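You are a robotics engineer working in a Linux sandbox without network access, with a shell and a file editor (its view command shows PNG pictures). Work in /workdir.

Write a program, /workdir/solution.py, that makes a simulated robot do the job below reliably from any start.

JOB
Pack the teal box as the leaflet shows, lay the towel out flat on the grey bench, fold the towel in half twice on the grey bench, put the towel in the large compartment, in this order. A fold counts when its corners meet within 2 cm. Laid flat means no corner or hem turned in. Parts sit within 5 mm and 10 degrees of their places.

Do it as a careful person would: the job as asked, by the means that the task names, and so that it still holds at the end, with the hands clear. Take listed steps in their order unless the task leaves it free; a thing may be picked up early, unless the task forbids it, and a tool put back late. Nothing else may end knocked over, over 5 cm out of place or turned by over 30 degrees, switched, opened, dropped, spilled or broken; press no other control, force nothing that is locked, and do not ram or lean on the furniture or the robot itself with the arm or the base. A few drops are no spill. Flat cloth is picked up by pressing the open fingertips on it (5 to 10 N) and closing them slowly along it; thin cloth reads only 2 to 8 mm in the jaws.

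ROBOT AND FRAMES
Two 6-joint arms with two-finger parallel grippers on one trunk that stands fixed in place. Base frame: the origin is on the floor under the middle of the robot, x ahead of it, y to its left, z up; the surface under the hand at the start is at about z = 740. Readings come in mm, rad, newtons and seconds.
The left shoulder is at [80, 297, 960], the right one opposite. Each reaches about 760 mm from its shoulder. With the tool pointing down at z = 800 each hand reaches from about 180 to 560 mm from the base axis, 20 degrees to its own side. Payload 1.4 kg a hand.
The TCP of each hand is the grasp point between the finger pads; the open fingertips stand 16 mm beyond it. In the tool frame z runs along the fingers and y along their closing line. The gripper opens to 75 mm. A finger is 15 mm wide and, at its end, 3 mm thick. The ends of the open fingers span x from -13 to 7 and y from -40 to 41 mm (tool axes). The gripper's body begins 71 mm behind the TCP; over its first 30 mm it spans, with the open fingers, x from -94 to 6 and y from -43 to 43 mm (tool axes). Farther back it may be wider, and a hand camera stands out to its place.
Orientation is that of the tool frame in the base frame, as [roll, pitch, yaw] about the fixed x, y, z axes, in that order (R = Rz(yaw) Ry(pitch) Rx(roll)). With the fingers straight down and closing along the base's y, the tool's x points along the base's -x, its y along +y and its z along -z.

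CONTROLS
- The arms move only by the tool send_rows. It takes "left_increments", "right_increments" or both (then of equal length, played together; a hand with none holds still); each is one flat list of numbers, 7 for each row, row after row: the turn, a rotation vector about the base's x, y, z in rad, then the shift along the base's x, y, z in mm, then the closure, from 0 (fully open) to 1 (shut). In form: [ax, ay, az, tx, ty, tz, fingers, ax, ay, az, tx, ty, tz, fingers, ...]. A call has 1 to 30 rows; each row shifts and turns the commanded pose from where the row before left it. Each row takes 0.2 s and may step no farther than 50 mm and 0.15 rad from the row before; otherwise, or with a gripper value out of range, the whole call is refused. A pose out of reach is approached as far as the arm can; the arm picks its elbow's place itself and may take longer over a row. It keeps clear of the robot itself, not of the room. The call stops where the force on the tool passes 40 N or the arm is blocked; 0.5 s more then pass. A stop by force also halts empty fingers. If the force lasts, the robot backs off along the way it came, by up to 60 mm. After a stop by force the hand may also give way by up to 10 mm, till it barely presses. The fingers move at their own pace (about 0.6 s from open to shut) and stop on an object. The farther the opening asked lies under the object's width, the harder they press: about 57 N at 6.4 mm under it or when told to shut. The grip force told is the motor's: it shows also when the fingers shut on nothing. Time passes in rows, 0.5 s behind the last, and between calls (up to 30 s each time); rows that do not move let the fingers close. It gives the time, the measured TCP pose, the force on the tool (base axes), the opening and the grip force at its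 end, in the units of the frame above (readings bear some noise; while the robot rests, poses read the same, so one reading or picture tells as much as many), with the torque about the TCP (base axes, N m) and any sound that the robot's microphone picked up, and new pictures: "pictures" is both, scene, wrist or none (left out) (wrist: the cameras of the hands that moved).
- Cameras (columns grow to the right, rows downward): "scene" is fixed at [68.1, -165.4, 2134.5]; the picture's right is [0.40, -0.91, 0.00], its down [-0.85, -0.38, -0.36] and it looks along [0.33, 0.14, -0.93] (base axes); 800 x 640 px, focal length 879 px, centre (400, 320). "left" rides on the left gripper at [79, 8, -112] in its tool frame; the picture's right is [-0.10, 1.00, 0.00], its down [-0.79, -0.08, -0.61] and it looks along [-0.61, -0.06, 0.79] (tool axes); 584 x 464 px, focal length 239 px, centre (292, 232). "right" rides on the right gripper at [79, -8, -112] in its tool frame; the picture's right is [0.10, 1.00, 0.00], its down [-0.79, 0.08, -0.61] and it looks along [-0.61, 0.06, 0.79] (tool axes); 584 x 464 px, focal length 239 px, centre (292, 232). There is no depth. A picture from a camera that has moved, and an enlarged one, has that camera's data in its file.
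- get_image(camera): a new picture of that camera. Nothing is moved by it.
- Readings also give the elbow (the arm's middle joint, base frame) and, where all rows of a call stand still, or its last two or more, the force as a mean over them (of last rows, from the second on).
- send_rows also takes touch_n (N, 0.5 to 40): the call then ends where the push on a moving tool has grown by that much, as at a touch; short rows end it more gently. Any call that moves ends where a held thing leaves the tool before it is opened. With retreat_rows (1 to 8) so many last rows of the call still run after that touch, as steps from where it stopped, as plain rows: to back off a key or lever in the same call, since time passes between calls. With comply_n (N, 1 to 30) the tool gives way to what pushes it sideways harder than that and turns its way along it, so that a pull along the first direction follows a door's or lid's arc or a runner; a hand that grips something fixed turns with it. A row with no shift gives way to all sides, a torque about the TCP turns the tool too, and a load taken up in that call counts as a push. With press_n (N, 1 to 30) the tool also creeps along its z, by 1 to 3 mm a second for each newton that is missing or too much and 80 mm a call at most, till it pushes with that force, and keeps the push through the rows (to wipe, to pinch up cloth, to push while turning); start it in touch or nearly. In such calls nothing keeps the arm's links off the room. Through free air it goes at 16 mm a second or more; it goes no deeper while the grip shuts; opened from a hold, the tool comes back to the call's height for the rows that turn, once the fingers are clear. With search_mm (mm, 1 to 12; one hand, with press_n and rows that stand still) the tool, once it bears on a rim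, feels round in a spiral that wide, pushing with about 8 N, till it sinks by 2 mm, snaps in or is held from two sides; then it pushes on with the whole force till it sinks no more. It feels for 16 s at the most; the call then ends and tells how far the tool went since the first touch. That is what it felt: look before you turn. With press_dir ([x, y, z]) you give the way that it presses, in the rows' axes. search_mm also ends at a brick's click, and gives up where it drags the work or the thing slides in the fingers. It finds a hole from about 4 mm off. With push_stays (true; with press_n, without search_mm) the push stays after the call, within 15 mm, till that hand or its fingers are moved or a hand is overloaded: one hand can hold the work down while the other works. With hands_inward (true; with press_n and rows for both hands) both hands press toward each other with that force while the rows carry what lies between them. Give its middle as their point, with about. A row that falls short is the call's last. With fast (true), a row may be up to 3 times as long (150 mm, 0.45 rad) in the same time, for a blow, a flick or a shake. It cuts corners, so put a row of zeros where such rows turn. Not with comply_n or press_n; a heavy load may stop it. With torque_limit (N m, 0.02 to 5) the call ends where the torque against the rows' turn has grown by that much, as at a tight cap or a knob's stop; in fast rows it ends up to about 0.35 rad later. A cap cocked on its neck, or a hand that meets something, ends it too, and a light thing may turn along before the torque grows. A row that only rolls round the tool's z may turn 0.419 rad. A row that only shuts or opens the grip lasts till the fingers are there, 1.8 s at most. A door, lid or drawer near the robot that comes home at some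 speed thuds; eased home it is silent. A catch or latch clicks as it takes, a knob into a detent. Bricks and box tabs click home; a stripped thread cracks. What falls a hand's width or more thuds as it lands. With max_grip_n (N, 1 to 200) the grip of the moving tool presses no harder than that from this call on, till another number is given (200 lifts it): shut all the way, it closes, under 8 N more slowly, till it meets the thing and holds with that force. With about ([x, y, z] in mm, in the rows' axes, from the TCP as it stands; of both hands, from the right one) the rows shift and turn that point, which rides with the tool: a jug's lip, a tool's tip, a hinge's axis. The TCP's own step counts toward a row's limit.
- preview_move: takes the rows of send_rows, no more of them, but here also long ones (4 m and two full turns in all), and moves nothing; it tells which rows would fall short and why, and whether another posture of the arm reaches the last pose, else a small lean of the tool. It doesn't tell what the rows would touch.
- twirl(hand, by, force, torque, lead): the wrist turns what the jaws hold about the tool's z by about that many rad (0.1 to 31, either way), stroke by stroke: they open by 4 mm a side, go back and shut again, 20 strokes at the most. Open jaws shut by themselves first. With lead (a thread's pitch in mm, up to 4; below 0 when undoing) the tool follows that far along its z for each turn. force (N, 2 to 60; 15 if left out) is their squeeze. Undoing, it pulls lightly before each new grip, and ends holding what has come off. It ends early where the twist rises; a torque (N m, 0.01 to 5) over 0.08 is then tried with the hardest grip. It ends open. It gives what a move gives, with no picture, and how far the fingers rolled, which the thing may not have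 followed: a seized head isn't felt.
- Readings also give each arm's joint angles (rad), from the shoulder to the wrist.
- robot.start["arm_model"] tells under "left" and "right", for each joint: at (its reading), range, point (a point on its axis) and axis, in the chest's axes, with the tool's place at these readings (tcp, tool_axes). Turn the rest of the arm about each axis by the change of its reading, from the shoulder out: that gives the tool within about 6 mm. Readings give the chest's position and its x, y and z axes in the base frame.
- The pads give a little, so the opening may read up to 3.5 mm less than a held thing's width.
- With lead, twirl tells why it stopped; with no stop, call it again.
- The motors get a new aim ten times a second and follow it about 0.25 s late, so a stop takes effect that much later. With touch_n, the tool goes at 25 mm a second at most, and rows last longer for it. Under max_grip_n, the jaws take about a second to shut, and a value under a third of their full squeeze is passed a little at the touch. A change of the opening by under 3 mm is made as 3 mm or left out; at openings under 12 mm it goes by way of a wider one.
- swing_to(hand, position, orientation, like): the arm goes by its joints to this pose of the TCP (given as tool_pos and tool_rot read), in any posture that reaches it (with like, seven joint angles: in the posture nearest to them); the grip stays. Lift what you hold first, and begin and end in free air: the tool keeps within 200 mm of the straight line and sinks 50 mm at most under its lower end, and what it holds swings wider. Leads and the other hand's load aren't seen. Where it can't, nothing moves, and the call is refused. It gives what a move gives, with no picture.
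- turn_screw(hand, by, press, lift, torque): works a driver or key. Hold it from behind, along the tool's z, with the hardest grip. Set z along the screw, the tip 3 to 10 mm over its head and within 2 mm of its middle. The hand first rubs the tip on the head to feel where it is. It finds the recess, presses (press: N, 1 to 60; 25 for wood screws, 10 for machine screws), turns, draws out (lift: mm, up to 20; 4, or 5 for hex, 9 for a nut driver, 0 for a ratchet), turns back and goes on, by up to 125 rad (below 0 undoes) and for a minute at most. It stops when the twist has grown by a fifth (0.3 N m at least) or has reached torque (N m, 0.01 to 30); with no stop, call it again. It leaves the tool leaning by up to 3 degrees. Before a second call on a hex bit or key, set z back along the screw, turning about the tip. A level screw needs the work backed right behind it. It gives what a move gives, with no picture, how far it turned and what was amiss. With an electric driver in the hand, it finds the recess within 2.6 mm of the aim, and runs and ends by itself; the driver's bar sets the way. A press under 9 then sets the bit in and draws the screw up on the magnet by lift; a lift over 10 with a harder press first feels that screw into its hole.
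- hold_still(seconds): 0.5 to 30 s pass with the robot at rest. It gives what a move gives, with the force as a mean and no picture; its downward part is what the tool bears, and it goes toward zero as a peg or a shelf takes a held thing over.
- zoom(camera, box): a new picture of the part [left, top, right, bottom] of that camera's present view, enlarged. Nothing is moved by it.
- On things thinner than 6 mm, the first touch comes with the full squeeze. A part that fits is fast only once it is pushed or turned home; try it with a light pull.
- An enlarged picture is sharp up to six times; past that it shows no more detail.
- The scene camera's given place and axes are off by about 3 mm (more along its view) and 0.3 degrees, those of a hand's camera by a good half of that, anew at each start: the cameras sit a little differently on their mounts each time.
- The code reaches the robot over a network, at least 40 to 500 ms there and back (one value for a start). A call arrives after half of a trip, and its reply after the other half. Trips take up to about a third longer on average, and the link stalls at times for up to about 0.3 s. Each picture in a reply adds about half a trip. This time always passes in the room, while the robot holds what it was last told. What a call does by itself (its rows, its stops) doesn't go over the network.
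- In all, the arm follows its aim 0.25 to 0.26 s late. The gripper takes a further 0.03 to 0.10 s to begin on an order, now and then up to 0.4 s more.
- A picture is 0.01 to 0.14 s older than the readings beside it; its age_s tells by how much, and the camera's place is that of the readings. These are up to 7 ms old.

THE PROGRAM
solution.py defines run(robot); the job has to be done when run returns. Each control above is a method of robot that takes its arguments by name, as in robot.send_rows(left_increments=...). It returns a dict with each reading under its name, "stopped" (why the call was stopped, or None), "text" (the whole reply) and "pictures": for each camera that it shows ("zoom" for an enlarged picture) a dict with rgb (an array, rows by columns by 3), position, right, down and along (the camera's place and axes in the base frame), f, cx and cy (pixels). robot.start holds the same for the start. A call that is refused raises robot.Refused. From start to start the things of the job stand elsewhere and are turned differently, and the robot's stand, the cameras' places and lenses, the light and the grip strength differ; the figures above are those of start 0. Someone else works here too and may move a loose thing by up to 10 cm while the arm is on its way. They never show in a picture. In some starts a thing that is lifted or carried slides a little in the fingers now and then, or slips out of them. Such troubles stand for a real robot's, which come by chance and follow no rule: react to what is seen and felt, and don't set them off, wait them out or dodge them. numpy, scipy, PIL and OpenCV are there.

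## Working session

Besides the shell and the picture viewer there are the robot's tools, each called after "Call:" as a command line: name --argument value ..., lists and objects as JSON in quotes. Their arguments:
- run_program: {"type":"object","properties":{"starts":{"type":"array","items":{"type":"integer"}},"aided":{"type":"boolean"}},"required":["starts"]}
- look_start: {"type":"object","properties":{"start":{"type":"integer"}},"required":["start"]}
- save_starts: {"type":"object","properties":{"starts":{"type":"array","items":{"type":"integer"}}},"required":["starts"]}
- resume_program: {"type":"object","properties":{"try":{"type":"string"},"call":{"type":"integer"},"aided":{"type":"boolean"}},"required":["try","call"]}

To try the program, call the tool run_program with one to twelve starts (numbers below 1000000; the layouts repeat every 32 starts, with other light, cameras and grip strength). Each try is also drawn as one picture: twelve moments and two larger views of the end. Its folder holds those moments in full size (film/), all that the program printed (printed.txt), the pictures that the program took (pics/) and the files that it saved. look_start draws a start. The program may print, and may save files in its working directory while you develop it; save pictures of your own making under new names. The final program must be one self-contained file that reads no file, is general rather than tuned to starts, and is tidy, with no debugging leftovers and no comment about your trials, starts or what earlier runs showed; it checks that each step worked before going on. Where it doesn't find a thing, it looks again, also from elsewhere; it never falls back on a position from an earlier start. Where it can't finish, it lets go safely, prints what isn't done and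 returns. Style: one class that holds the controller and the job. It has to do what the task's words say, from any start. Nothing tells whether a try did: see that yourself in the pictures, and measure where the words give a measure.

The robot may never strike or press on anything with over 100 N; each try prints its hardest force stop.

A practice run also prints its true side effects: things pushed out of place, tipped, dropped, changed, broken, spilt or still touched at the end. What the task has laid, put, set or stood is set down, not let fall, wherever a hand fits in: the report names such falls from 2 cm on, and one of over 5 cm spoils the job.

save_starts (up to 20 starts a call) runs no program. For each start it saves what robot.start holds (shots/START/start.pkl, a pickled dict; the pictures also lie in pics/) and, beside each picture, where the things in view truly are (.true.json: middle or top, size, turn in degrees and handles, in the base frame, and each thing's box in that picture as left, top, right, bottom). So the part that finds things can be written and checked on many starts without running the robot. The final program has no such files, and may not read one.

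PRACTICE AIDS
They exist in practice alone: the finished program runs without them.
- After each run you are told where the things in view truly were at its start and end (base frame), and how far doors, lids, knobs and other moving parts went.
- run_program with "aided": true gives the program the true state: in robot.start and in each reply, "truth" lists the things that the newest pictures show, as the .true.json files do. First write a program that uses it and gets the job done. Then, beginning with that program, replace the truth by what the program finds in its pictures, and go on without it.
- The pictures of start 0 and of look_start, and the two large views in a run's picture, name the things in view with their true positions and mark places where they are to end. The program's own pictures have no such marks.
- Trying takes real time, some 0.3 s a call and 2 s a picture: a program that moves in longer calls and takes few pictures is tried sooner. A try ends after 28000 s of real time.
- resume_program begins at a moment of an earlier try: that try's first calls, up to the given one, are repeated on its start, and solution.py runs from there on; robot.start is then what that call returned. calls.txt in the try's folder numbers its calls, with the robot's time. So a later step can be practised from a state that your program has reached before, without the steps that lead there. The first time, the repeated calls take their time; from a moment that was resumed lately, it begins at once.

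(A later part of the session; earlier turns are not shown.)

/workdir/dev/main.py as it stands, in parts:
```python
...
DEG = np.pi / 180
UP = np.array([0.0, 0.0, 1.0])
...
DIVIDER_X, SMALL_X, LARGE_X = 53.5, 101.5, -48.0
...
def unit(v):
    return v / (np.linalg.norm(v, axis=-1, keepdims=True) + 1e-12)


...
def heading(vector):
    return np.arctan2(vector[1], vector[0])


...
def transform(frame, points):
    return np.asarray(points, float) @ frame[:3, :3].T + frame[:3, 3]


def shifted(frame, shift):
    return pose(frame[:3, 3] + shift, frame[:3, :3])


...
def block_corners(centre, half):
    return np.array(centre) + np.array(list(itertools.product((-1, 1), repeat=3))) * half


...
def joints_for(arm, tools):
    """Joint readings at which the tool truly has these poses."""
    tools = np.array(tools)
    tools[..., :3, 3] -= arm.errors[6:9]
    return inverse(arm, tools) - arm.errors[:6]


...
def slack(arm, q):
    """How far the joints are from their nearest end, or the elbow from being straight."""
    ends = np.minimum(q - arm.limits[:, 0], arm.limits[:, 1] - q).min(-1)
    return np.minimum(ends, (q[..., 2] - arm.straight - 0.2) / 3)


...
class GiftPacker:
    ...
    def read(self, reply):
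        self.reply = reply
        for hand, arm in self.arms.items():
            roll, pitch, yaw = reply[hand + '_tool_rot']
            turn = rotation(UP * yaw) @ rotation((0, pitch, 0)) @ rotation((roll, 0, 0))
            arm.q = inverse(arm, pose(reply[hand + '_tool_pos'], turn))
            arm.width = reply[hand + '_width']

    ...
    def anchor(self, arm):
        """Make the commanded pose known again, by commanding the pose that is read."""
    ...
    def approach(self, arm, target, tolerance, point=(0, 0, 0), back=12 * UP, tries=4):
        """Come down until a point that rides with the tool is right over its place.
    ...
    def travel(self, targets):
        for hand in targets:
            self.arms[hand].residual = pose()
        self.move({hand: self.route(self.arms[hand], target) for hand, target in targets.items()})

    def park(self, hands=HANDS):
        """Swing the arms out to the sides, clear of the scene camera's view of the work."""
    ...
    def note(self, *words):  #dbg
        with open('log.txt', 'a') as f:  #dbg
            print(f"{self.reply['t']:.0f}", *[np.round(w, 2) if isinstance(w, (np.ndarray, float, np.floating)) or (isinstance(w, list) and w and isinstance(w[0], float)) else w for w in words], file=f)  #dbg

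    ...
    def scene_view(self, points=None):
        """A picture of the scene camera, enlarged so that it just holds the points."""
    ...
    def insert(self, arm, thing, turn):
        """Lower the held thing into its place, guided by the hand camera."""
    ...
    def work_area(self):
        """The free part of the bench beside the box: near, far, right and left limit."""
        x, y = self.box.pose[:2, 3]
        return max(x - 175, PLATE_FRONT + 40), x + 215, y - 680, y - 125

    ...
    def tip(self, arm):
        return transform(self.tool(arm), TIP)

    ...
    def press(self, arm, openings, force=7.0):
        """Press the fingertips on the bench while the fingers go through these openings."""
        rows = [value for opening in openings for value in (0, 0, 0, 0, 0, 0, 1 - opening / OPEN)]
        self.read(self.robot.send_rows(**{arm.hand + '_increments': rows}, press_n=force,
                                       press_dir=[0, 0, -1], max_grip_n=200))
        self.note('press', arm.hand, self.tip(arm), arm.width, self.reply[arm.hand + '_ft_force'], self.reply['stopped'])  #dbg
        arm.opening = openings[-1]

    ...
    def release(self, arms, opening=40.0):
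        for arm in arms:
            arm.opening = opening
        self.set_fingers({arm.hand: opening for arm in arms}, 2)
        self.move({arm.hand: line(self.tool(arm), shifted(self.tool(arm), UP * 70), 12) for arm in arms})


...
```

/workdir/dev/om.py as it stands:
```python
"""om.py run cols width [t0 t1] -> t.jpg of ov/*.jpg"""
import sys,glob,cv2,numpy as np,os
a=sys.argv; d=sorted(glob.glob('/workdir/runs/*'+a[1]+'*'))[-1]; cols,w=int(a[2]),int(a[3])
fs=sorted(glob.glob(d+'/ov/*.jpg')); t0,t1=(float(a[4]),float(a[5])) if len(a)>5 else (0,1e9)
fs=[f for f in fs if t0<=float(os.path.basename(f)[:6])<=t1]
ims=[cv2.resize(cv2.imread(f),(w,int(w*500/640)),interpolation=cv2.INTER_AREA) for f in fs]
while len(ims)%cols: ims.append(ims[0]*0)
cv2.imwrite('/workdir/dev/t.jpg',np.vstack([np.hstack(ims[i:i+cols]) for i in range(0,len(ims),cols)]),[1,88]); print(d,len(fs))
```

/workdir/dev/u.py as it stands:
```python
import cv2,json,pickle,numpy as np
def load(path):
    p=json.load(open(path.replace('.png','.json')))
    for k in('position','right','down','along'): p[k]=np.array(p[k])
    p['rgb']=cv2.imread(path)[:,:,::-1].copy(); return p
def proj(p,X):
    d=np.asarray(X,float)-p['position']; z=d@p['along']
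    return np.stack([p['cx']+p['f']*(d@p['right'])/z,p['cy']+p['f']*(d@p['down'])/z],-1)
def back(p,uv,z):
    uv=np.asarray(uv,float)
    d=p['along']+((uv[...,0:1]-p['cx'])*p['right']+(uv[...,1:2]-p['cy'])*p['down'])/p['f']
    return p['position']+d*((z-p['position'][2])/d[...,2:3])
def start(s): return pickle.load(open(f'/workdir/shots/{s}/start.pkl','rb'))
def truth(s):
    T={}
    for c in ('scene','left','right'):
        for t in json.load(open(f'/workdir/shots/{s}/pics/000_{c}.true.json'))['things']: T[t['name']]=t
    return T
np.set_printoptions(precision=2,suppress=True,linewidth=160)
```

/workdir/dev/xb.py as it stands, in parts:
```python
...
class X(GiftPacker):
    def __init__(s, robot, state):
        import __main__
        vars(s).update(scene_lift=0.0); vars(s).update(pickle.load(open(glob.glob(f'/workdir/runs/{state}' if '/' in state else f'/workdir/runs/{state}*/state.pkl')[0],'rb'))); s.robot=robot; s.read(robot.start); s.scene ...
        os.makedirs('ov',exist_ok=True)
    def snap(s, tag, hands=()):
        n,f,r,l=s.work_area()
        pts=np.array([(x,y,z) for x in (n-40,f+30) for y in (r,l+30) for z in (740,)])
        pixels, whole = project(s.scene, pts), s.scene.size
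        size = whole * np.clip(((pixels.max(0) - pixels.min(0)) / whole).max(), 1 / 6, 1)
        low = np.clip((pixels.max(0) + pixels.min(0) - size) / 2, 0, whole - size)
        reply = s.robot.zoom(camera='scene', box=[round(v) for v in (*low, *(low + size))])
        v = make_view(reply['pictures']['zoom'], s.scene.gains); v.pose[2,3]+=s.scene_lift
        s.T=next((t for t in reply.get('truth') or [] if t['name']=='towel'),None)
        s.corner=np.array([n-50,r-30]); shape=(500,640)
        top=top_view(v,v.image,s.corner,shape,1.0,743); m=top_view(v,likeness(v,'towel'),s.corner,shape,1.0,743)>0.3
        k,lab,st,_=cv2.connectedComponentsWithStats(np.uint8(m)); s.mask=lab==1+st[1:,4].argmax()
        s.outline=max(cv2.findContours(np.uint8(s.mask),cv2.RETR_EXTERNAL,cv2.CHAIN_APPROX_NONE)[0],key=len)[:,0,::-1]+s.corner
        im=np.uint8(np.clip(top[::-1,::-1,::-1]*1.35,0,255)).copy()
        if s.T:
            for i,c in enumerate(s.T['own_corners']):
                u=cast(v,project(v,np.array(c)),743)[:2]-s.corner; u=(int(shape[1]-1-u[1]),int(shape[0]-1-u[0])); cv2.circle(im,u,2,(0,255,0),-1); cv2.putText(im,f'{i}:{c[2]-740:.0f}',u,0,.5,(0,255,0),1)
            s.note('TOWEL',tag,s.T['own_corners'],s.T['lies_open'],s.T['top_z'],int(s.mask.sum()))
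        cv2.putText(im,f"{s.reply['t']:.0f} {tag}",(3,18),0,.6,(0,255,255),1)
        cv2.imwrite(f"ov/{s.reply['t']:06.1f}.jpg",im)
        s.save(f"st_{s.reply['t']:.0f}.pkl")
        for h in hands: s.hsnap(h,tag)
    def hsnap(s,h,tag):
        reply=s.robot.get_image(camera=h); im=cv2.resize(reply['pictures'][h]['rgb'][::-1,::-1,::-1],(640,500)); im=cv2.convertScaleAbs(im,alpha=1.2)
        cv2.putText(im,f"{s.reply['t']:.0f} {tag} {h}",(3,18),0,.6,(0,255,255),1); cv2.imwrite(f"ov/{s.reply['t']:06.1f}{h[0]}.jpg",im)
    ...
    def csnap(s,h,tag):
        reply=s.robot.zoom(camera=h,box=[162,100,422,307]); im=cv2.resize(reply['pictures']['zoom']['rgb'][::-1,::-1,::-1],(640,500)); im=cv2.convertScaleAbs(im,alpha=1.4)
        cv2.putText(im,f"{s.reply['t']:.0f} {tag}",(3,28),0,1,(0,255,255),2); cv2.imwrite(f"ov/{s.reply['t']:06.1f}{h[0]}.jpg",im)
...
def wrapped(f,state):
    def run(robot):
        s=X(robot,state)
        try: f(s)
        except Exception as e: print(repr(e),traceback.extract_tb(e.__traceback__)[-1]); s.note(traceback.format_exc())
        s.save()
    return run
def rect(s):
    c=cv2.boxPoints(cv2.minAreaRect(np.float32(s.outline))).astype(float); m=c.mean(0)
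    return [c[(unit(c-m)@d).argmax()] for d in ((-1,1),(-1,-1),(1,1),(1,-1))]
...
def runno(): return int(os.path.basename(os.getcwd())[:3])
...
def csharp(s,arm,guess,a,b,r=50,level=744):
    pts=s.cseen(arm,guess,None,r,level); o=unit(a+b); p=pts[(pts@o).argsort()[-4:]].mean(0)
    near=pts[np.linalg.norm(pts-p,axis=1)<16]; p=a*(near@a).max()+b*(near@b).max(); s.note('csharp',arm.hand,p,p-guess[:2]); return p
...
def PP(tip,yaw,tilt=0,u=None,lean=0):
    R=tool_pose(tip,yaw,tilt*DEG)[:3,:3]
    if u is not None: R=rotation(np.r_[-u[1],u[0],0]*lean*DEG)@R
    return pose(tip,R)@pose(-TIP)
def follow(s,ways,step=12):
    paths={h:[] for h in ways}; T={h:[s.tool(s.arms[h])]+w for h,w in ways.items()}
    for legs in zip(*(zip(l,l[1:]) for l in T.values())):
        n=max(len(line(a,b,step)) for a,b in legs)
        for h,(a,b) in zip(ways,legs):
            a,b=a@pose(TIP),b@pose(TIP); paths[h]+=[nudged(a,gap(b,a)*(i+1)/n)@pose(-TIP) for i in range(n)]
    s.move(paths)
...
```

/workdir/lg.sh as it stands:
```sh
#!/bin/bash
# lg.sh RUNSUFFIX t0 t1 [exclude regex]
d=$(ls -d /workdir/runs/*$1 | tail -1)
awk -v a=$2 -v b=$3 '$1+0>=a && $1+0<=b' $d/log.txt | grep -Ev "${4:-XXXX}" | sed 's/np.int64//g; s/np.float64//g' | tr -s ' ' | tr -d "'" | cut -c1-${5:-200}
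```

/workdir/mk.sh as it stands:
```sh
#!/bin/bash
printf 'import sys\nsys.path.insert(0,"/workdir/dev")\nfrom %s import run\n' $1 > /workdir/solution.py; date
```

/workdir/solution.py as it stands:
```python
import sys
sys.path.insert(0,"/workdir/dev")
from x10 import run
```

```bash
cd /workdir; cat > dev/x11.py <<'E'
from xb import *
def f(s):
    L,R=s.arms['left'],s.arms['right']; op=48; v=runno()%2
    q=s.rect(); u=unit(q[1]+q[3]-q[0]-q[2]); lat=np.array([-u[1],u[0]]); yaw=heading(lat); w=np.linalg.norm(q[2]-q[0])
    R.opening=op; P=lambda c: PP(np.r_[c+lat*(w/2-3)+u*(op/2-12),743],yaw,10,u,-7)
    s.travel({'right':shifted(P(q[0]),np.r_[-lat*25,55])}); c0=s.csharp(R,q[0],-lat,-u)
    s.approach(R,shifted(P(c0),UP*18),2.5,tries=3)
    s.press(R,[op]*14,7); g0=s.tip(R)[:2]; s.csnap('right','pressed')
    s.press(R,list(np.linspace(op,0,8))[1:]+[0],7); s.anchor(R); s.csnap('right',f'shut {R.width}')
    m=(g0-c0)@lat,(g0-c0)@u+op/2; s.note('material',np.array(m))
    g=s.tip(R)[:2]; t=q[1]+lat*m[0]-u*(m[1]-2); lean=25
    go=lambda ways: s.follow({'right':[PP(np.r_[g+(t-g)*b,z],yaw,ti,u,le) for b,z,le,ti in ways]})
    go([(.07,772,0,10),(.3,815,lean*.3,10),(.5,830,lean*.6,5),(.75,815,lean*.9,0)]); s.hsnap('right','arc')
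    c1=s.csharp(R,q[1],-lat,u,35); t=c1+lat*m[0]-u*(m[1]-2)
    go([(1,778,lean,0)]); s.snap('z2',['right']); s.note('tip',s.tip(R),t)
    s.release([R],40); s.park(); s.snap('quarter')
    q=s.rect(); s.note(q); B=s.box.pose; cen=transform(B,(LARGE_X,0,0))[:2]; bx,by=B[:2,0],B[:2,1]
    if v==0:
        op=64; u=unit(q[0]+q[2]-q[1]-q[3]); p=(q[1]+q[3])/2; yaw=heading(u)-np.pi/2
        L.opening=op; target=PP(np.r_[p+u*(op/2-12),743],yaw,35,u,-5)
        s.travel({'left':shifted(target,UP*60)}); s.approach(L,shifted(target,UP*35),3,tries=2)
        s.press(L,[op]*20,9); s.csnap('left','pressed'); s.press(L,list(np.linspace(op,0,8))[1:]+[0],9); s.anchor(L); s.csnap('left',f'shut {L.width}')
        g=s.tip(L)[:2]; yb=heading(bx)
        s.follow({'left':[PP(np.r_[g+u*10,780],yaw,35),PP(np.r_[g+u*80,880],yaw,35),PP(np.r_[g+u*120,940],yaw,30),PP(np.r_[cen-by*60,940],yb,10)]},20); s.robot.hold_still(seconds=1); s.snap('hang',['left'])
        s.follow({'left':[PP(np.r_[cen+by*a,z],yb,5) for a,z in ((-65,885),(-25,850),(15,815),(30,785))]},8); s.snap('laid',['left'])
    else:
        op=75; u=unit(q[0]-q[3]); p=q[3]; yaw=heading(-u)
        L.opening=op; target=PP(np.r_[p+u*30,743],yaw,40)
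        s.travel({'left':shifted(target,UP*60)}); s.approach(L,shifted(target,UP*25),3,tries=2)
        s.press(L,[op]*16,7); s.csnap('left','pressed'); s.press(L,list(np.linspace(op,0,8))[1:]+[0],7); s.anchor(L); s.csnap('left',f'shut {L.width}')
        g=s.tip(L)[:2]; dg=unit(bx-by); yb=heading(dg)
        s.follow({'left':[PP(np.r_[g+u*10,780],yaw,40),PP(np.r_[g+u*100,900],yaw,35),PP(np.r_[g+u*140,990],yaw,30),PP(np.r_[cen-dg*80,990],yb,10)]},20); s.robot.hold_still(seconds=1); s.snap('hang',['left'])
        s.follow({'left':[PP(np.r_[cen+dg*a,z],yb,5) for a,z in ((-80,925),(-20,875),(40,815),(70,772))]},8); s.snap('laid',['left'])
    s.release([L],40); s.hsnap('left','free'); s.park(); s.snap('end')
    cv2.imwrite('ov/9999.jpg',cv2.resize(np.uint8(s.scene_view(transform(B,block_corners((0,0,20),(170,130,20)))).image[:,:,::-1].clip(0,255)),(640,500)))
run=wrapped(f,'030_start0/st_845.pkl')
E
python - <<'E'
p='/workdir/dev/xb.py'; t=open(p).read()
t=t.replace("def snap(s, tag, hands=()):","def snap(s, tag, hands=(), box=False):").replace("n,f,r,l=s.work_area()\n        pts","n,f,r,l=s.work_area()\n        if tag in ('hang','laid','end'): r+=260; l+=260\n        pts")
open(p,'w').write(t)
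E
sed -i 's/s.read(robot.start); s.scene_view()/s.read(robot.start); s.scene_view(); s.outline=s.outline if hasattr(s,"outline") else None/' dev/xb.py
./mk.sh x11
```

```text
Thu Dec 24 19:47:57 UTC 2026
```

Call:
resume_program --try "030_start0" --call 413 --aided true

```text
start 0: the program ran to its end; ended at 958 s after 48 calls; force stops 0; side effects: none; picture: runs/032_start0/film.png
truly, at the start (base frame, mm): foam inlay middle [635.0, 134.0, 750.0], turned 85.0 degrees; orange lotion bottle middle [376.0, 214.0, 772.0], turned 136.0 degrees; blue lotion bottle middle [534.0, 235.0, 772.0], turned -24.0 degrees; green lotion bottle middle [272.0, 22.0, 772.0], turned -104.0 degrees; red lotion bottle middle [483.0, 174.0, 772.0], turned 137.0 degrees; purple wrapped soap middle [333.0, 145.0, 762.0], turned 62.0 degrees; pink wrapped soap middle [491.0, 114.0, 762.0], turned 138.0 degrees; cream wrapped soap middle [290.0, 210.0, 762.0], turned 22.0 degrees; towel middle [428.0, -43.0, 762.0], its own corners [[413.0, 33.0, 766.0], [473.0, -33.0, 743.0], [455.0, 34.0, 743.0], [333.0, -156.0, 744.0]], 27% lying open; grey bench top [595.0, -230.0, 740.0], turned -90.0 degrees; large compartment top [392.0, 380.0, 744.0], turned -90.0 degrees; teal box middle [440.0, 380.0, 758.0], turned -90.0 degrees; pink sample box middle [445.0, 605.0, 748.0], turned 0.0 degrees; white mailer right inner wall middle [310.0, 621.0, 741.0], turned to 0.0 degrees (shut 90.0, open 0.0)
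truly, at the end (base frame, mm): foam inlay middle [538.0, 378.0, 754.0], turned -90.0 degrees; orange lotion bottle middle [559.0, 448.0, 776.0], turned 106.0 degrees; blue lotion bottle middle [560.0, 403.0, 776.0], turned -8.0 degrees; green lotion bottle middle [558.0, 354.0, 776.0], turned 15.0 degrees; red lotion bottle middle [558.0, 308.0, 776.0], turned -177.0 degrees; purple wrapped soap middle [516.0, 441.0, 766.0], turned 90.0 degrees; pink wrapped soap middle [517.0, 378.0, 766.0], turned 90.0 degrees; cream wrapped soap middle [516.0, 315.0, 766.0], turned 90.0 degrees; towel middle [376.0, 326.0, 756.0], its own corners [[406.0, 168.0, 743.0], [463.0, 431.0, 755.0], [455.0, 470.0, 748.0], [434.0, 206.0, 743.0]], 47% lying open; grey bench top [595.0, -230.0, 740.0], turned -90.0 degrees; large compartment top [390.0, 379.0, 744.0], turned -90.0 degrees; white mailer right inner wall middle [310.0, 621.0, 741.0], turned to 0.0 degrees (shut 90.0, open 0.0); white mailer right wall top middle [310.0, 655.0, 741.0], turned to 0.0 degrees (shut 90.0, open 0.0); white mailer right outer wall middle [310.0, 690.0, 741.0], turned to -0.0 degrees (shut 90.0, open 0.0); white mailer right back ear middle [396.0, 700.0, 741.0], turned to 0.0 degrees (shut 90.0, open 0.0); pink sample box middle [445.0, 605.0, 748.0], turned 0.0 degrees
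truly, parts that move: white mailer right inner wall turns from 90 (shut) to 0 (open) degrees: 0 at the start, 0 to 0 on the way, 0 at the end; white mailer right front ear turns from 90 (shut) to 0 (open) degrees: -0 at the start, -0 to -0 on the way, -0 at the end; white mailer right wall top turns from 90 (shut) to 0 (open) degrees: 0 at the start, 0 to 0 on the way, 0 at the end; white mailer right outer wall turns from 90 (shut) to 0 (open) degrees: -0 at the start, -0 to -0 on the way, -0 at the end; white mailer front wall turns from 90 (shut) to 0 (open) degrees: 0 at the start, 0 to 0 on the way, 0 at the end; white mailer right back ear turns from 90 (shut) to 0 (open) degrees: 0 at the start, 0 to 0 on the way, 0 at the end
```

Call:
resume_program --try "030_start0" --call 413 --aided true

```text
start 0: the program ran to its end; ended at 966 s after 47 calls; force stops 0; side effects: none; picture: runs/033_start0/film.png
truly, at the start (base frame, mm): foam inlay middle [635.0, 134.0, 750.0], turned 85.0 degrees; orange lotion bottle middle [376.0, 214.0, 772.0], turned 136.0 degrees; blue lotion bottle middle [534.0, 235.0, 772.0], turned -24.0 degrees; green lotion bottle middle [272.0, 22.0, 772.0], turned -104.0 degrees; red lotion bottle middle [483.0, 174.0, 772.0], turned 137.0 degrees; purple wrapped soap middle [333.0, 145.0, 762.0], turned 62.0 degrees; pink wrapped soap middle [491.0, 114.0, 762.0], turned 138.0 degrees; cream wrapped soap middle [290.0, 210.0, 762.0], turned 22.0 degrees; towel middle [428.0, -43.0, 762.0], its own corners [[413.0, 33.0, 766.0], [473.0, -33.0, 743.0], [455.0, 34.0, 743.0], [333.0, -156.0, 744.0]], 27% lying open; grey bench top [595.0, -230.0, 740.0], turned -90.0 degrees; large compartment top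 [392.0, 380.0, 744.0], turned -90.0 degrees; teal box middle [440.0, 380.0, 758.0], turned -90.0 degrees; pink sample box middle [445.0, 605.0, 748.0], turned 0.0 degrees; white mailer right inner wall middle [310.0, 621.0, 741.0], turned to 0.0 degrees (shut 90.0, open 0.0)
truly, at the end (base frame, mm): foam inlay middle [538.0, 378.0, 754.0], turned -90.0 degrees; orange lotion bottle middle [559.0, 448.0, 776.0], turned 106.0 degrees; blue lotion bottle middle [560.0, 403.0, 776.0], turned -8.0 degrees; green lotion bottle middle [558.0, 354.0, 776.0], turned 15.0 degrees; red lotion bottle middle [558.0, 308.0, 776.0], turned -177.0 degrees; purple wrapped soap middle [516.0, 441.0, 766.0], turned 90.0 degrees; pink wrapped soap middle [517.0, 378.0, 766.0], turned 90.0 degrees; cream wrapped soap middle [516.0, 315.0, 766.0], turned 90.0 degrees; towel middle [355.0, 400.0, 768.0], its own corners [[427.0, 422.0, 748.0], [444.0, 312.0, 747.0], [466.0, 318.0, 747.0], [293.0, 447.0, 755.0]], 29% lying open; grey bench top [595.0, -230.0, 740.0], turned -90.0 degrees; large compartment top [390.0, 379.0, 744.0], turned -90.0 degrees; white mailer right inner wall middle [310.0, 621.0, 741.0], turned to 0.0 degrees (shut 90.0, open 0.0); white mailer right wall top middle [310.0, 655.0, 741.0], turned to 0.0 degrees (shut 90.0, open 0.0); white mailer right outer wall middle [310.0, 690.0, 741.0], turned to -0.0 degrees (shut 90.0, open 0.0); white mailer right back ear middle [396.0, 700.0, 741.0], turned to 0.0 degrees (shut 90.0, open 0.0); pink sample box middle [445.0, 605.0, 748.0], turned 0.0 degrees
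truly, parts that move: white mailer right inner wall turns from 90 (shut) to 0 (open) degrees: 0 at the start, 0 to 0 on the way, 0 at the end; white mailer right wall top turns from 90 (shut) to 0 (open) degrees: 0 at the start, 0 to 0 on the way, 0 at the end; white mailer right outer wall turns from 90 (shut) to 0 (open) degrees: -0 at the start, -0 to -0 on the way, -0 at the end; white mailer right back ear turns from 90 (shut) to 0 (open) degrees: 0 at the start, 0 to 0 on the way, 0 at the end; white mailer back wall turns from 90 (shut) to 0 (open) degrees: -0 at the start, -0 to -0 on the way, -0 at the end
```

```bash
cd /workdir; cat > two.sh <<'E'
#!/bin/bash
# two.sh cols width RUN... : logs and stacked montage
c=$1; w=$2; shift 2
for r in "$@"; do ./lg.sh $(basename runs/${r}*) 0 9999 'approach' 220; python dev/om.py $r $c $w >/dev/null; cp dev/t.jpg dev/t_$r.jpg; done
python - "$@" <<'P'
import cv2,numpy as np,sys
cv2.imwrite('dev/t.jpg',np.vstack([cv2.imread(f'dev/t_{r}.jpg') for r in sys.argv[1:]]))
P
rm dev/t_*.jpg
E
chmod +x two.sh; ./two.sh 7 280 032 033
```

```text
852 csharp right [419.1 121.8] [4.2 3.3]
884 press right [432.9 48.9 749.9] 47.9 [0.9 0.3 7.7] None
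893 press right [437.2 54. 748.3] 6.3 [1.8 1.7 7.2] None
894 material [14.9 96.7]
898 csharp right [ 409.3 -177.1] [-1.2 8.1]
900 TOWEL z2 [[459.0, 69.0, 743.0], [555.0, -169.0, 745.0], [553.0, -173.0, 762.0], [437.0, 14.0, 758.0]] 0.36 799.0 18122
900 tip [422.1 -85. 773.7] [425.5 -82.6]
910 TOWEL quarter [[459.0, 70.0, 743.0], [555.0, -169.0, 745.0], [553.0, -173.0, 762.0], [443.0, 23.0, 749.0]] 0.37 797.0 32642
910 [array([375.4, 64. ]), array([ 370.4, -178.3]), array([561.8, 60.2]), array([ 556.8, -182.1])]
928 press left [ 459. -149. 748.6] 63.7 [-1.9 2.4 7. ] None
932 press left [ 473.4 -154.8 748.9] 7.7 [-3.6 3.1 8. ] None
941 TOWEL hang [[405.0, 166.0, 743.0], [417.0, 274.0, 872.0], [449.0, 275.0, 902.0], [434.0, 206.0, 743.0]] 0.25 974.0 32215
949 TOWEL laid [[406.0, 168.0, 743.0], [438.0, 349.0, 781.0], [462.0, 388.0, 762.0], [434.0, 206.0, 743.0]] 0.37 821.0 33401
958 TOWEL end [[406.0, 168.0, 743.0], [463.0, 431.0, 755.0], [455.0, 470.0, 748.0], [434.0, 206.0, 743.0]] 0.47 789.0 41324
852 csharp right [419. 121.8] [4.1 3.3]
884 press right [432.7 50.4 750. ] 47.9 [ 1.3 -0.5 7.3] None
893 press right [434.9 58. 747.8] 6.6 [0.2 0. 8.8] None
894 material [14.7 95.2]
898 csharp right [ 406.3 -176.1] [-4.2 9.1]
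900 TOWEL z2 [[452.0, 62.0, 743.0], [554.0, -166.0, 745.0], [552.0, -169.0, 761.0], [459.0, 27.0, 757.0]] 0.36 794.0 18017
900 tip [419.4 -85.7 773.4] [422.4 -83. ]
910 TOWEL quarter [[452.0, 70.0, 743.0], [554.0, -166.0, 745.0], [552.0, -169.0, 761.0], [461.0, 34.0, 749.0]] 0.38 793.0 32329
910 [array([367.3, 62.4]), array([ 367.3, -177.6]), array([555.3, 62.4]), array([ 555.3, -177.6])]
924 press left [ 544.6 -162.7 747.8] 74.5 [-3.5 3.5 4.8] None
933 press left [ 555.3 -175.3 746. ] 5.2 [-2.6 0.8 8.2] None
944 TOWEL hang [[429.0, 412.0, 750.0], [338.0, 428.0, 980.0], [344.0, 420.0, 1001.0], [293.0, 440.0, 766.0]] 0.15 1011.0 20933
955 TOWEL laid [[427.0, 422.0, 748.0], [447.0, 323.0, 765.0], [453.0, 314.0, 785.0], [293.0, 446.0, 758.0]] 0.25 812.0 15122
965 TOWEL end [[427.0, 422.0, 748.0], [444.0, 312.0, 747.0], [466.0, 318.0, 747.0], [293.0, 447.0, 755.0]] 0.29 811.0 25534Traceback (most recent call last):
  File "/workdir/dev/om.py", line 5, in <module>
    fs=[f for f in fs if t0<=float(os.path.basename(f)[:6])<=t1]
                             ~~~~~^^^^^^^^^^^^^^^^^^^^^^^^^
ValueError: could not convert string to float: '9999.j'
Traceback (most recent call last):
  File "/workdir/dev/om.py", line 5, in <module>
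    fs=[f for f in fs if t0<=float(os.path.basename(f)[:6])<=t1]
                             ~~~~~^^^^^^^^^^^^^^^^^^^^^^^^^
ValueError: could not convert string to float: '9999.j'
```

View /workdir/dev/t.jpg

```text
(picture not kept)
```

```bash
cd /workdir; cat dev/x1.py dev/x2.py dev/x3.py; cat dev/om.py; python - <<'E'
import sys; sys.path.insert(0,'dev')
from u import *
import collections
o=[]
for i in range(32):
    T=truth(i); T=T if isinstance(T,list) else list(T.values())
    b=[t for t in T if t['name']=='teal box']; o.append(tuple(int(v) for v in b[0]['centre'][:2]) if b else None)
print(o)
E
sed -n 1,75p src/c_vis.py; grep -n "def cloth_map" -A16 src/c_vis.py
```

```text
from xb import *
def f(s):
    L,R=s.arms['left'],s.arms['right']; n,fa,r,l=s.work_area(); mx=(n+fa)/2
    s.snap('start'); c=np.argwhere(s.mask).mean(0)+s.corner
    p=s.outline[np.linalg.norm(s.outline-c,axis=1).argmax()]; g,u=s.inward(p)
    s.pinch(R,g,s.yaw_for(R,g,u)); s.hsnap('right','pinched')
    s.carry({'right':[((*g,850),None),((mx,l-150,1050),None),((mx,l-110,1190),None)]}); s.snap('hang')
    s.carry({'right':[((mx,l-130,1130),None),((mx,r+170,830),None),((mx,r+40,750),None)]}); s.snap('laid',['right'])
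    s.release([R]); s.park(); s.snap('free')
    p=s.outline[np.linalg.norm(s.outline-(mx,r+40),axis=1).argmax()]; g,u=s.inward(p)
    s.pinch(L,g,s.yaw_for(L,g,u)); s.hsnap('left','pinched')
    s.carry({'left':[((*g,850),None),((mx,r+250,1050),None),((mx,r+130,1190),None)]}); s.snap('hang')
    s.carry({'left':[((mx,r+150,1130),None),((mx,l-170,830),None),((mx,l-40,750),None)]}); s.snap('laid',['left'])
    s.release([L]); s.park(); s.snap('free')
run=wrapped(f,'018_start0')
from xb import *
def two(s,pl,pr,span,far,tag):
    L,R=s.arms['left'],s.arms['right']; n,fa,r,l=s.work_area(); my=(r+l)/2
    gs=[]
    for arm,p in ((L,pl),(R,pr)):
        g,u=s.inward(p); s.pinch(arm,g,s.yaw_for(arm,g,u)); gs.append(g)
    s.carry({'left':[((*gs[0],800),None)],'right':[((*gs[1],800),None)]})
    d=min(np.linalg.norm(gs[0]-gs[1]),span-50); x=n+60
    s.carry({'left':[((x+60,my+d/2,950),None),((x,my+d/2,1080),None)],'right':[((x+60,my-d/2,950),None),((x,my-d/2,1080),None)]})
    while d<span+15:
        d+=12; s.carry({'left':[((x,my+d/2,1080),None)],'right':[((x,my-d/2,1080),None)]},rest=3)
        s.note('stretch',d,np.linalg.norm(s.tip(L)-s.tip(R)),s.reply['left_ft_force'],s.reply['right_ft_force'],L.width,R.width)
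        if s.reply['right_ft_force'][1]-s.reply['left_ft_force'][1]>22: break
    s.snap(tag+' hang',['left'])
    d=np.linalg.norm(s.tip(L)-s.tip(R))-10
    s.carry({h:[((x-20,my+k*d/2,740+far),None),((x+far*.55,my+k*d/2,830),None),((x+far,my+k*d/2,752),None)] for h,k in (('left',1),('right',-1))})
    s.snap(tag+' laid')
    s.release([L,R]); s.park(); s.snap(tag+' free')
def f(s):
    s.snap('start')
    two(s,s.outline[s.outline[:,1].argmax()],s.outline[s.outline[:,1].argmin()],375,230,'diag')
    two(s,s.outline[s.outline[:,1].argmax()],s.outline[s.outline[:,0].argmin()],265,300,'side')
run=wrapped(f,'021_start0')
from xb import *
S=(('left',1),('right',-1))
def f(s):
    L,R=s.arms['left'],s.arms['right']; n,fa,r,l=s.work_area(); my=(r+l)/2
    for a in (L,R): a.opening=40; s.anchor(a)
    s.snap('start'); gs=[]
    for arm,p in ((L,s.outline[s.outline[:,1].argmax()]),(R,s.outline[s.outline[:,0].argmin()])):
        g,u=s.inward(p); s.pinch(arm,g,s.yaw_for(arm,g,u)); gs.append(g)
    s.carry({'left':[((*gs[0],800),None)],'right':[((*gs[1],800),None)]})
    d=245; x=n+60
    s.carry({h:[((x+60,my+k*d/2,950),None),((x,my+k*d/2,1080),None)] for h,k in S}); s.snap('hang')
    s.carry({h:[((x-20,my+k*d/2,1030),None),((x+165,my+k*d/2,830),None),((x+300,my+k*d/2,752),None)] for h,k in S})
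    s.release([L,R]); s.park(); s.snap('free')
    q=s.quad(); gs=[]
    for arm,p in ((L,q[0]),(R,q[1])):
        g,u=s.inward(p,28); s.pinch(arm,g,heading(u)); gs.append(g)
    d=252; x=n+35
    s.carry({h:[((*g,790),-k*.7),((x+200,my+k*d/2,950),-k*.6),((x+320,my+k*d/2,1060),-k*.5)] for (h,k),g in zip(S,gs)}); s.snap('hang')
    s.carry({h:[((x+320,my+k*d/2,1020),-k*.5),((x+140,my+k*d/2,820),-k*.7),((x+30,my+k*d/2,760),-k*.78),((x,my+k*d/2,748),-k*.78)] for h,k in S})
    s.release([L,R]); s.park(); s.snap('flat')
    q=s.quad(); gs=[]; ts=[]; s.note('quad',np.array(q))
    for arm,p,t in ((L,q[0],q[2]),(R,q[1],q[3])):
        g,u=s.inward(p,28); s.pinch(arm,g,heading(u)); gs.append(g); ts.append(s.inward(t,28)[0])
    s.carry({h:[((*(g*.9+t*.1),775),-k*.78),((*(g+t)/2,855),-k*.78),((*(g*.15+t*.85),800),-k*.78),((*t,758),-k*.78)] for (h,k),g,t in zip(S,gs,ts)},15)
    s.snap('folding',['left']); s.set_fingers({'left':40,'right':40},2); s.hsnap('left','open')
    s.release([L,R]); s.park(); s.snap('half')
run=wrapped(f,'022_start0')
"""om.py run cols width [t0 t1] -> t.jpg of ov/*.jpg"""
import sys,glob,cv2,numpy as np,os
a=sys.argv; d=sorted(glob.glob('/workdir/runs/*'+a[1]+'*'))[-1]; cols,w=int(a[2]),int(a[3])
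fs=sorted(glob.glob(d+'/ov/*.jpg')); t0,t1=(float(a[4]),float(a[5])) if len(a)>5 else (0,1e9)
fs=[f for f in fs if t0<=float(os.path.basename(f)[:6])<=t1]
ims=[cv2.resize(cv2.imread(f),(w,int(w*500/640)),interpolation=cv2.INTER_AREA) for f in fs]
while len(ims)%cols: ims.append(ims[0]*0)
cv2.imwrite('/workdir/dev/t.jpg',np.vstack([np.hstack(ims[i:i+cols]) for i in range(0,len(ims),cols)]),[1,88]); print(d,len(fs))
[(440, 380), (490, 330), (390, 430), (490, 480), (490, 380), (440, 430), (390, 380), (390, 330), (440, 280), (390, 480), (440, 380), (390, 380), (490, 330), (490, 430), (390, 430), (390, 380), (490, 280), (390, 330), (490, 380), (440, 380), (390, 330), (440, 280), (440, 380), (440, 430), (440, 430), (440, 430), (440, 330), (440, 330), None, (390, 280), (340, 430), (340, 380)]


# ---------------------------------------------------------------- pictures

def white_balance(rgb):
    """Gains that turn the picture's prevailing greys into a neutral mid grey."""
    pixels = rgb[::3, ::3].reshape(-1, 3).astype(float)
    pixels = pixels[(pixels.min(1) > 0.6 * np.median(pixels)) & (pixels.max(1) < 250)] + 1
    tints = np.log(pixels / pixels.mean(1, keepdims=True))
    tint = np.median(tints, 0)
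    for _ in range(3):
        distance = np.linalg.norm(tints - tint, axis=1)
        tint = np.median(tints[distance <= np.percentile(distance, 50)], 0)
    return 115 / np.median(pixels.mean(1)) / np.exp(tint)


def make_view(picture, gains=None):
    gains = white_balance(picture['rgb']) if gains is None else gains
    u, _, vt = np.linalg.svd(np.array([picture['right'], picture['down'], picture['along']]).T)
    image = cv2.GaussianBlur((picture['rgb'] * gains).astype(np.float32), (0, 0), 0.7)
    return Record(image=image, gains=gains, pose=pose(picture['position'], u @ vt), channels={},
                  focal=picture['f'], centre=np.array([picture['cx'], picture['cy']]) - 0.5,
                  size=np.array(image.shape[1::-1]), riders=[])


def ride(view, blocks):
    """Note blocks that move with the camera and hide a part of its picture."""
    view.riders += [(np.linalg.inv(view.pose) @ frame, *rest) for frame, *rest in blocks]


def project(view, points):
    local = (points - view.pose[:3, 3]) @ view.pose[:3, :3]
    return view.centre + view.focal * local[..., :2] / np.maximum(local[..., 2:], 1.0)


def cast(view, pixels, z):
    """Where the rays through these pixels meet the level z."""
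    slopes = (np.asarray(pixels, float) - view.centre) / view.focal
    rays = np.concatenate([slopes, np.ones_like(slopes[..., :1])], -1) @ view.pose[:3, :3].T
    return view.pose[:3, 3] + rays * (z - view.pose[2, 3]) / rays[..., 2:]


def sample(image, pixels, border=cv2.BORDER_REPLICATE):
    pixels = pixels.astype(np.float32)
    return cv2.remap(image, pixels[..., 0], pixels[..., 1], cv2.INTER_LINEAR, borderMode=border)


def top_view(view, image, corner, shape, cell, z):
    """The image as seen from straight above at level z; rows run along x, columns along y."""
    rows, columns = np.indices(shape)
    points = np.stack([corner[0] + rows * cell, corner[1] + columns * cell, np.full(shape, z)], -1)
    return sample(image, project(view, points), cv2.BORDER_CONSTANT)


def tints(image):
    logs = np.log(np.maximum(image, 0) + 4)
    return logs[..., [0, 2]] - logs[..., [1]]


def likeness(view, colour):
    """From 0 to 1, how well each pixel matches the colour, whatever its shade."""
    if 'tints' not in view.channels:
        view.channels['tints'] = tints(view.image)
    tint = view.channels['tints']
    if colour == 'white':
        light = view.image.mean(2)
        around = np.minimum(cv2.blur(light, (int(view.focal / 15) | 1,) * 2), 115)
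        return (np.clip(2 - np.linalg.norm(tint, axis=2) / 0.06, 0, 1)
                * np.clip((light / around - 1) / 0.25, 0, 1))
    wanted = np.array(COLOURS[colour], np.float32)
    depth = np.linalg.norm(wanted)
    share = tint @ wanted / depth ** 2
    off = np.abs(tint @ (wanted[::-1] * np.float32([1, -1]))) / depth
    return (np.clip((share - 0.35) / 0.25, 0, 1) * np.clip((1.7 - share) / 0.3, 0, 1)
            * np.clip(2 - off / (0.025 + 0.08 * depth), 0, 1))
305:def cloth_map(view, colour, things):
306-    """Where on the map of the bench cloth of this colour lies."""
307-    seen = top_view(view, likeness(view, colour), MAP_CORNER, MAP_SHAPE, MAP_CELL, BENCH + 15)
308-    _, labels, stats, _ = cv2.connectedComponentsWithStats(np.uint8(seen > 0.3))
309-    return (labels > 0) & (stats[labels, 4] * MAP_CELL ** 2 > 6000)
```

```bash
cd /workdir; cat src/d_plan.py | sed -n 1,60p; cat > dev/reach.py <<'E'
import sys,pickle; sys.path.insert(0,'/workdir/dev')
from xb import *
st=pickle.load(open('/workdir/runs/025_start0/st_795.pkl','rb')); L=st['arms']['left']; R=st['arms']['right']
print(L.lengths,L.reach,L.limits/DEG,L.errors/np.r_[[DEG]*6,[1]*6]); L.errors*=0
u=np.array([0,1.])
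for x,y in ((455,-127),(430,-127),(455,-80),(405,-127),(405,-80),(340,-80)):
  for yaw in (0,-10,-20):
    o=[]
    for t in range(0,60,5):
        T=PP(np.r_[x,y,743],yaw*DEG,t,u,-7); q=joints_for(L,T); o.append(round(slack(L,q)/DEG))
    print(x,y,yaw,o,T[:3,2].round(2))
E
python dev/reach.py
```

```text
# ---------------------------------------------------------------- planning

def grasps(kind):
    """Ways to hold a thing: the tool's pose in its frame, the width met and a cost."""
    found = []
    if kind == 'inlay':
        webs = [(21.5, 0, 0, 18), (21.5, 47, 0, 18), (21.5, -47, 0, 18), (-21.5, 31.5, 0, 18),
                (-21.5, -31.5, 0, 18), (-0.5, 70.5, 90, 15), (-0.5, -70.5, 90, 15)]
        for (x, y, yaw, width), flip, tilt in itertools.product(webs, (0, 180), range(-10, 56, 5)):
            depth = np.interp(tilt, (30, 55), (11, 6.5))
            tip = transform(level_pose(x, y, 10 - depth, (yaw + flip) * DEG),
                            (0.22 * tilt - 2.7, 0, 0))
            tool = tool_pose(tip, (yaw + flip) * DEG, tilt * DEG) @ pose((0, 0, -16))
            found.append((tool, width, abs(y) / 60 + ((tilt - 15) / 22) ** 2))
    else:
        sides = [(0, 26)] if kind == 'bottle' else [(0, 42), (90, 24)]
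        for (yaw, width), tilt in itertools.product(sides, range(-105, 106, 5)):
            height, back = (9, 7) if kind == 'bottle' else (11, 9)
            tool = tool_pose(UP * height, yaw * DEG, tilt * DEG) @ pose((0, 0, -back))
            found.append((tool, width, min(((tilt - 5) / 35) ** 2, 2.0)))
    return [Record(tool=tool, width=width, cost=cost) for tool, width, cost in found]


def symmetries(kind):
    """The turns that leave a thing looking the same."""
    if kind == 'bottle':
        return np.array([level_pose(0, 0, 0, yaw * DEG) for yaw in range(0, 360, 15)])
    flips = [np.pi * axis for axis in np.eye(3)] if kind == 'soap' else []
    return np.array([pose(turn=rotation(turn)) for turn in [np.zeros(3), *flips]])


def map_cells(points):
    return (np.asarray(points)[..., :2] - MAP_CORNER) / MAP_CELL


def heights_at(heights, points):
    cells = np.clip(np.rint(map_cells(points)).astype(int), 0, np.array(MAP_SHAPE) - 1)
    return heights[cells[..., 0], cells[..., 1]]


def grown(heights, margin):
    size = 2 * round(margin / MAP_CELL) + 1
    return cv2.dilate(heights, cv2.getStructuringElement(cv2.MORPH_ELLIPSE, (size, size)))


def footprint(points):
    mask = np.zeros(MAP_SHAPE, np.uint8)
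    cells = np.int32(map_cells(points)[:, ::-1] * 16)
    return cv2.fillConvexPoly(mask, cv2.convexHull(cells), 1, shift=4) > 0


def height_map(things, cloth, but=None):
    """Heights of cloth and of the things; a slope keeps the hands off what stands behind."""
    x, y = np.indices(MAP_SHAPE) * MAP_CELL + MAP_CORNER[:, None, None]
    behind = np.max([thing.pose[0, 3] + (170 if thing.kind == 'box' else 50)
                     - (thing.kind != 'box') * np.maximum(np.abs(y - thing.pose[1, 3]) - 110, 0)
                     for thing in things], 0)
    inward = cv2.distanceTransform(np.uint8(cloth), cv2.DIST_L2, 3) * MAP_CELL
[ 20.  263.9 252.2  74. ] [ 44.    0.  166.3] [[-148.  173.]
 [ -88.  118.]
 [   2.  175.]
 [ -88.   88.]
 [   2.  178.]
 [-118.  118.]] [ 0.5  0.3 -0.1  2.9 -0.1  3.5 10.  -1.3  1.   2.9 -0.7 -2.9]
455 -127 0 [-4, -4, -4, -4, -4, -4, -4, 0, 6, 9, 12, 14] [ 0.8  0.1 -0.6]
455 -127 -10 [-4, -4, -4, -4, -4, -4, -2, 6, 10, 13, 16, 18] [ 0.8 -0.1 -0.6]
455 -127 -20 [-4, -4, -4, -4, -4, -4, 4, 9, 13, 16, 18, 20] [ 0.8 -0.2 -0.6]
430 -127 0 [-4, -4, -4, -4, -4, -4, 0, 6, 9, 12, 14, 16] [ 0.8  0.1 -0.6]
430 -127 -10 [-4, -4, -4, -4, -4, -4, 5, 10, 13, 15, 17, 19] [ 0.8 -0.1 -0.6]
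430 -127 -20 [-4, -4, -4, -4, -4, 1, 8, 12, 15, 18, 20, 22] [ 0.8 -0.2 -0.6]
455 -80 0 [-4, -4, -4, -4, -4, 4, 9, 12, 14, 16, 18, 20] [ 0.8  0.1 -0.6]
455 -80 -10 [-4, -4, -4, -4, -1, 7, 11, 14, 17, 19, 21, 23] [ 0.8 -0.1 -0.6]
455 -80 -20 [-4, -4, -4, -4, 2, 8, 13, 16, 19, 21, 23, 25] [ 0.8 -0.2 -0.6]
405 -127 0 [-4, -4, -4, -4, -4, -1, 5, 9, 11, 13, 15, 17] [ 0.8  0.1 -0.6]
405 -127 -10 [-4, -4, -4, -4, -4, 4, 9, 12, 15, 17, 19, 21] [ 0.8 -0.1 -0.6]
405 -127 -20 [-4, -4, -4, -4, -4, 7, 11, 14, 17, 19, 21, 23] [ 0.8 -0.2 -0.6]
405 -80 0 [-4, -4, -4, 5, 9, 12, 14, 16, 18, 20, 21, 23] [ 0.8  0.1 -0.6]
405 -80 -10 [-4, -4, -4, 6, 10, 13, 16, 18, 20, 22, 24, 26] [ 0.8 -0.1 -0.6]
405 -80 -20 [-4, -4, -4, 6, 11, 14, 17, 20, 22, 24, 26, 28] [ 0.8 -0.2 -0.6]
340 -80 0 [4, 8, 11, 13, 15, 17, 19, 20, 21, 23, 24, 25] [ 0.8  0.1 -0.6]
340 -80 -10 [2, 7, 11, 14, 16, 18, 20, 22, 24, 25, 27, 28] [ 0.8 -0.1 -0.6]
340 -80 -20 [-1, 7, 11, 14, 17, 19, 22, 24, 26, 27, 29, 30] [ 0.8 -0.2 -0.6]
```

```bash
cd /workdir; sed -n 60,115p src/d_plan.py; sed -n 150,225p src/g_pack.py; cat build.sh mk.sh lg.sh
```

```text
    inward = cv2.distanceTransform(np.uint8(cloth), cv2.DIST_L2, 3) * MAP_CELL
    heights = BENCH + np.maximum(2 * (x - behind), np.clip(inward - 12, 0, 50))
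    for thing in things:
        for frame, centre, half in solid_blocks(thing) if thing is not but else []:
            corners = transform(frame, block_corners(centre, half))
            heights = np.maximum(heights, footprint(corners) * corners[:, 2].max())
    return heights.astype(np.float32)


def lift_of(tools):
    """The shift from a grasp to the pose above it; it leads away from the robot's plate."""
    forward_share = np.clip((PLATE_FRONT + 75 - tools[..., 0, 3]) / 100, 0, 0.6)
    return HOVER * np.stack([forward_share, 0 * forward_share, 0 * forward_share + 1], -1)


def grasp_costs(arm, states, kind, options, maps, spare):
    """For each resting pose and grasp the cost, and the symmetric twin of the pose that has it."""
    twins = np.array(states)[:, None] @ symmetries(kind)
    costs = np.full((len(states), len(options), twins.shape[1]), np.inf)
    for j, grasp in enumerate(options):
        tools = twins @ grasp.tool
        where = np.nonzero((np.abs(tools[..., 2, 1]) < 0.35) & (tools[..., 2, 2] < -0.4))
        tools = tools[where]
        above = tools.copy()
        above[:, :3, 3] += lift_of(tools)
        q = joints_for(arm, tools)
        room = np.minimum(slack(arm, q), slack(arm, joints_for(arm, above)))
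        keep = room > 2.5 * DEG
        tools, q, room = tools[keep], q[keep], room[keep]
        points = hand_points(grasp.width + spare) @ tools[:, :3, :3].transpose(0, 2, 1)
        points += tools[:, None, :3, 3]
        cost = (np.clip(1 - room / (9 * DEG), 0, 1) ** 2 * 3 + (q[:, 5] / 2.5) ** 2
                + (q[:, 4] - np.pi / 2) ** 2 + 8 * np.abs(tools[:, 2, 1]))
        by_plate = (points[..., 2] > PLATE_BOTTOM) & (points[..., 2] < PLATE_TOP + 20)
        ahead = np.where(by_plate, points[..., 0] - arm.errors[6] - PLATE_FRONT, np.inf).min(1)
        cost += np.where(ahead < 0, np.inf, np.clip(2 - ahead / 12, 0, 2))
        for heights, lowest, price in maps:
            cost += np.where((points[..., 2] - heights_at(heights, points)).min(1) < lowest, price, 0)
        costs[where[0][keep], j, where[1][keep]] = cost
    return costs.min(2), twins[np.arange(len(states))[:, None], costs.argmin(2)]


def cheapest_route(costs, extras, goal):
    """The moves (column, from, to) to the goal from any state before it; costs is state by column."""
    totals, routes = np.full(len(costs), np.inf), {state: [] for state in range(goal)}
    totals[:goal] = 0
    for _ in range(4):
        leaving = totals[:, None] + costs
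        sources = leaving.argmin(0)
        arriving = leaving.min(0) + costs + extras
        earlier = dict(routes)
        for state in np.nonzero(arriving.min(1) < totals)[0]:
            column = arriving[state].argmin()
            routes[state] = earlier[sources[column]] + [(column, sources[column], state)]
        totals = np.minimum(totals, arriving.min(1))
    return totals[goal], routes.get(goal)
                self.look(arm, loose)
                if np.linalg.norm(gap(thing.pose, at(0))[3:]) < 7 and thing.pose[2, 2] ** 2 > 0.98:
                    return
            self.note('not in', gap(thing.pose, self.goal(thing)))  #dbg
            rise = at(*high)[2, 3] - (self.tool(arm) @ arm.held.pose)[2, 3]
            self.glide(arm, shifted(self.tool(arm), UP * rise), 6)
        raise Setback(f'the {thing.name} does not go into its place')

    def set_down(self, arm, frame):
        self.travel({arm.hand: shifted(frame @ np.linalg.inv(arm.held.pose), UP * HOVER)})
        for height, step in ((16, 10), (0, 4)):
            self.look(arm)
            off = self.carry_to(arm, shifted(frame, UP * height), step)
        if off[2] > 1:
            self.carry_to(arm, shifted(frame, -2 * UP))

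    def let_go(self, arm):
        """Open the fingers just enough and draw the hand up."""
        if arm.held:
            arm.held.thing.pose = self.tool(arm) @ arm.held.pose if self.holds(arm) else None
        arm.held = None
        if arm.opening < arm.width - 3:
            self.set_fingers({arm.hand: arm.width + 11}, 2)
        tool = self.tool(arm)
        if tool[2, 3] < TRAVEL_HEIGHT - 40:
            self.move({arm.hand: line(tool, shifted(tool, lift_of(tool) * 0.3), 6)
                       + line(shifted(tool, lift_of(tool) * 0.3), shifted(tool, lift_of(tool)), 15)})

    def put_back(self, arm):
        """Free a hand; what it still holds goes back to where it came from."""
        for _ in range(2):
            with contextlib.suppress(Setback):
                if self.holds(arm):
                    self.set_down(arm, arm.held.home)
                break
        with contextlib.suppress(Setback):
            self.let_go(arm)

    def advance(self, thing):
        """Make one move with a thing: into its place, or to where that can be done from."""
        move = self.plan_in_reach(thing)
        arm, turn = move.arm, np.linalg.inv(self.goal(thing)) @ move.place
        self.pick(thing, move)
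        if not move.final:
            self.set_down(arm, move.place)
            self.let_go(arm)
            return
        self.travel({arm.hand: shifted(move.place @ np.linalg.inv(arm.held.pose), UP * HOVER)})
        self.insert(arm, thing, turn)
        self.let_go(arm)
        thing.pose, thing.seated = self.goal(thing) @ turn, True
        _, shares = self.look(arm, {'box': SHOVED, thing.name: spread(1.5, 2, 0.7, 3)})
        thing.seated = shares.get(thing.name, 0) > 0.35 and self.is_seated(thing)

    def pack(self):
        self.survey()
        for arm in self.arms.values():
            self.calibrate(arm)
        for name in ('inlay', *LEAFLET):
            thing = self.things[name]
            for _ in range(8):
                try:
                    self.survey()
                    if thing.pose is None:
                        raise Setback(f'the {name} is not in sight')
                    self.advance(thing)
                except Setback as setback:
                    print(setback)
                    self.note('SETBACK', setback)  #dbg
                    for arm in self.arms.values():
                        self.put_back(arm)
                if thing.seated:
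                    break
            else:
                raise Setback(f'the {name} is not in its place')
        self.survey()
#!/bin/bash
cd /workdir/src; cat [a-z]_*.py > /workdir/dev/main.py
#!/bin/bash
printf 'import sys\nsys.path.insert(0,"/workdir/dev")\nfrom %s import run\n' $1 > /workdir/solution.py; date
#!/bin/bash
# lg.sh RUNSUFFIX t0 t1 [exclude regex]
d=$(ls -d /workdir/runs/*$1 | tail -1)
awk -v a=$2 -v b=$3 '$1+0>=a && $1+0<=b' $d/log.txt | grep -Ev "${4:-XXXX}" | sed 's/np.int64//g; s/np.float64//g' | tr -s ' ' | tr -d "'" | cut -c1-${5:-200}
```

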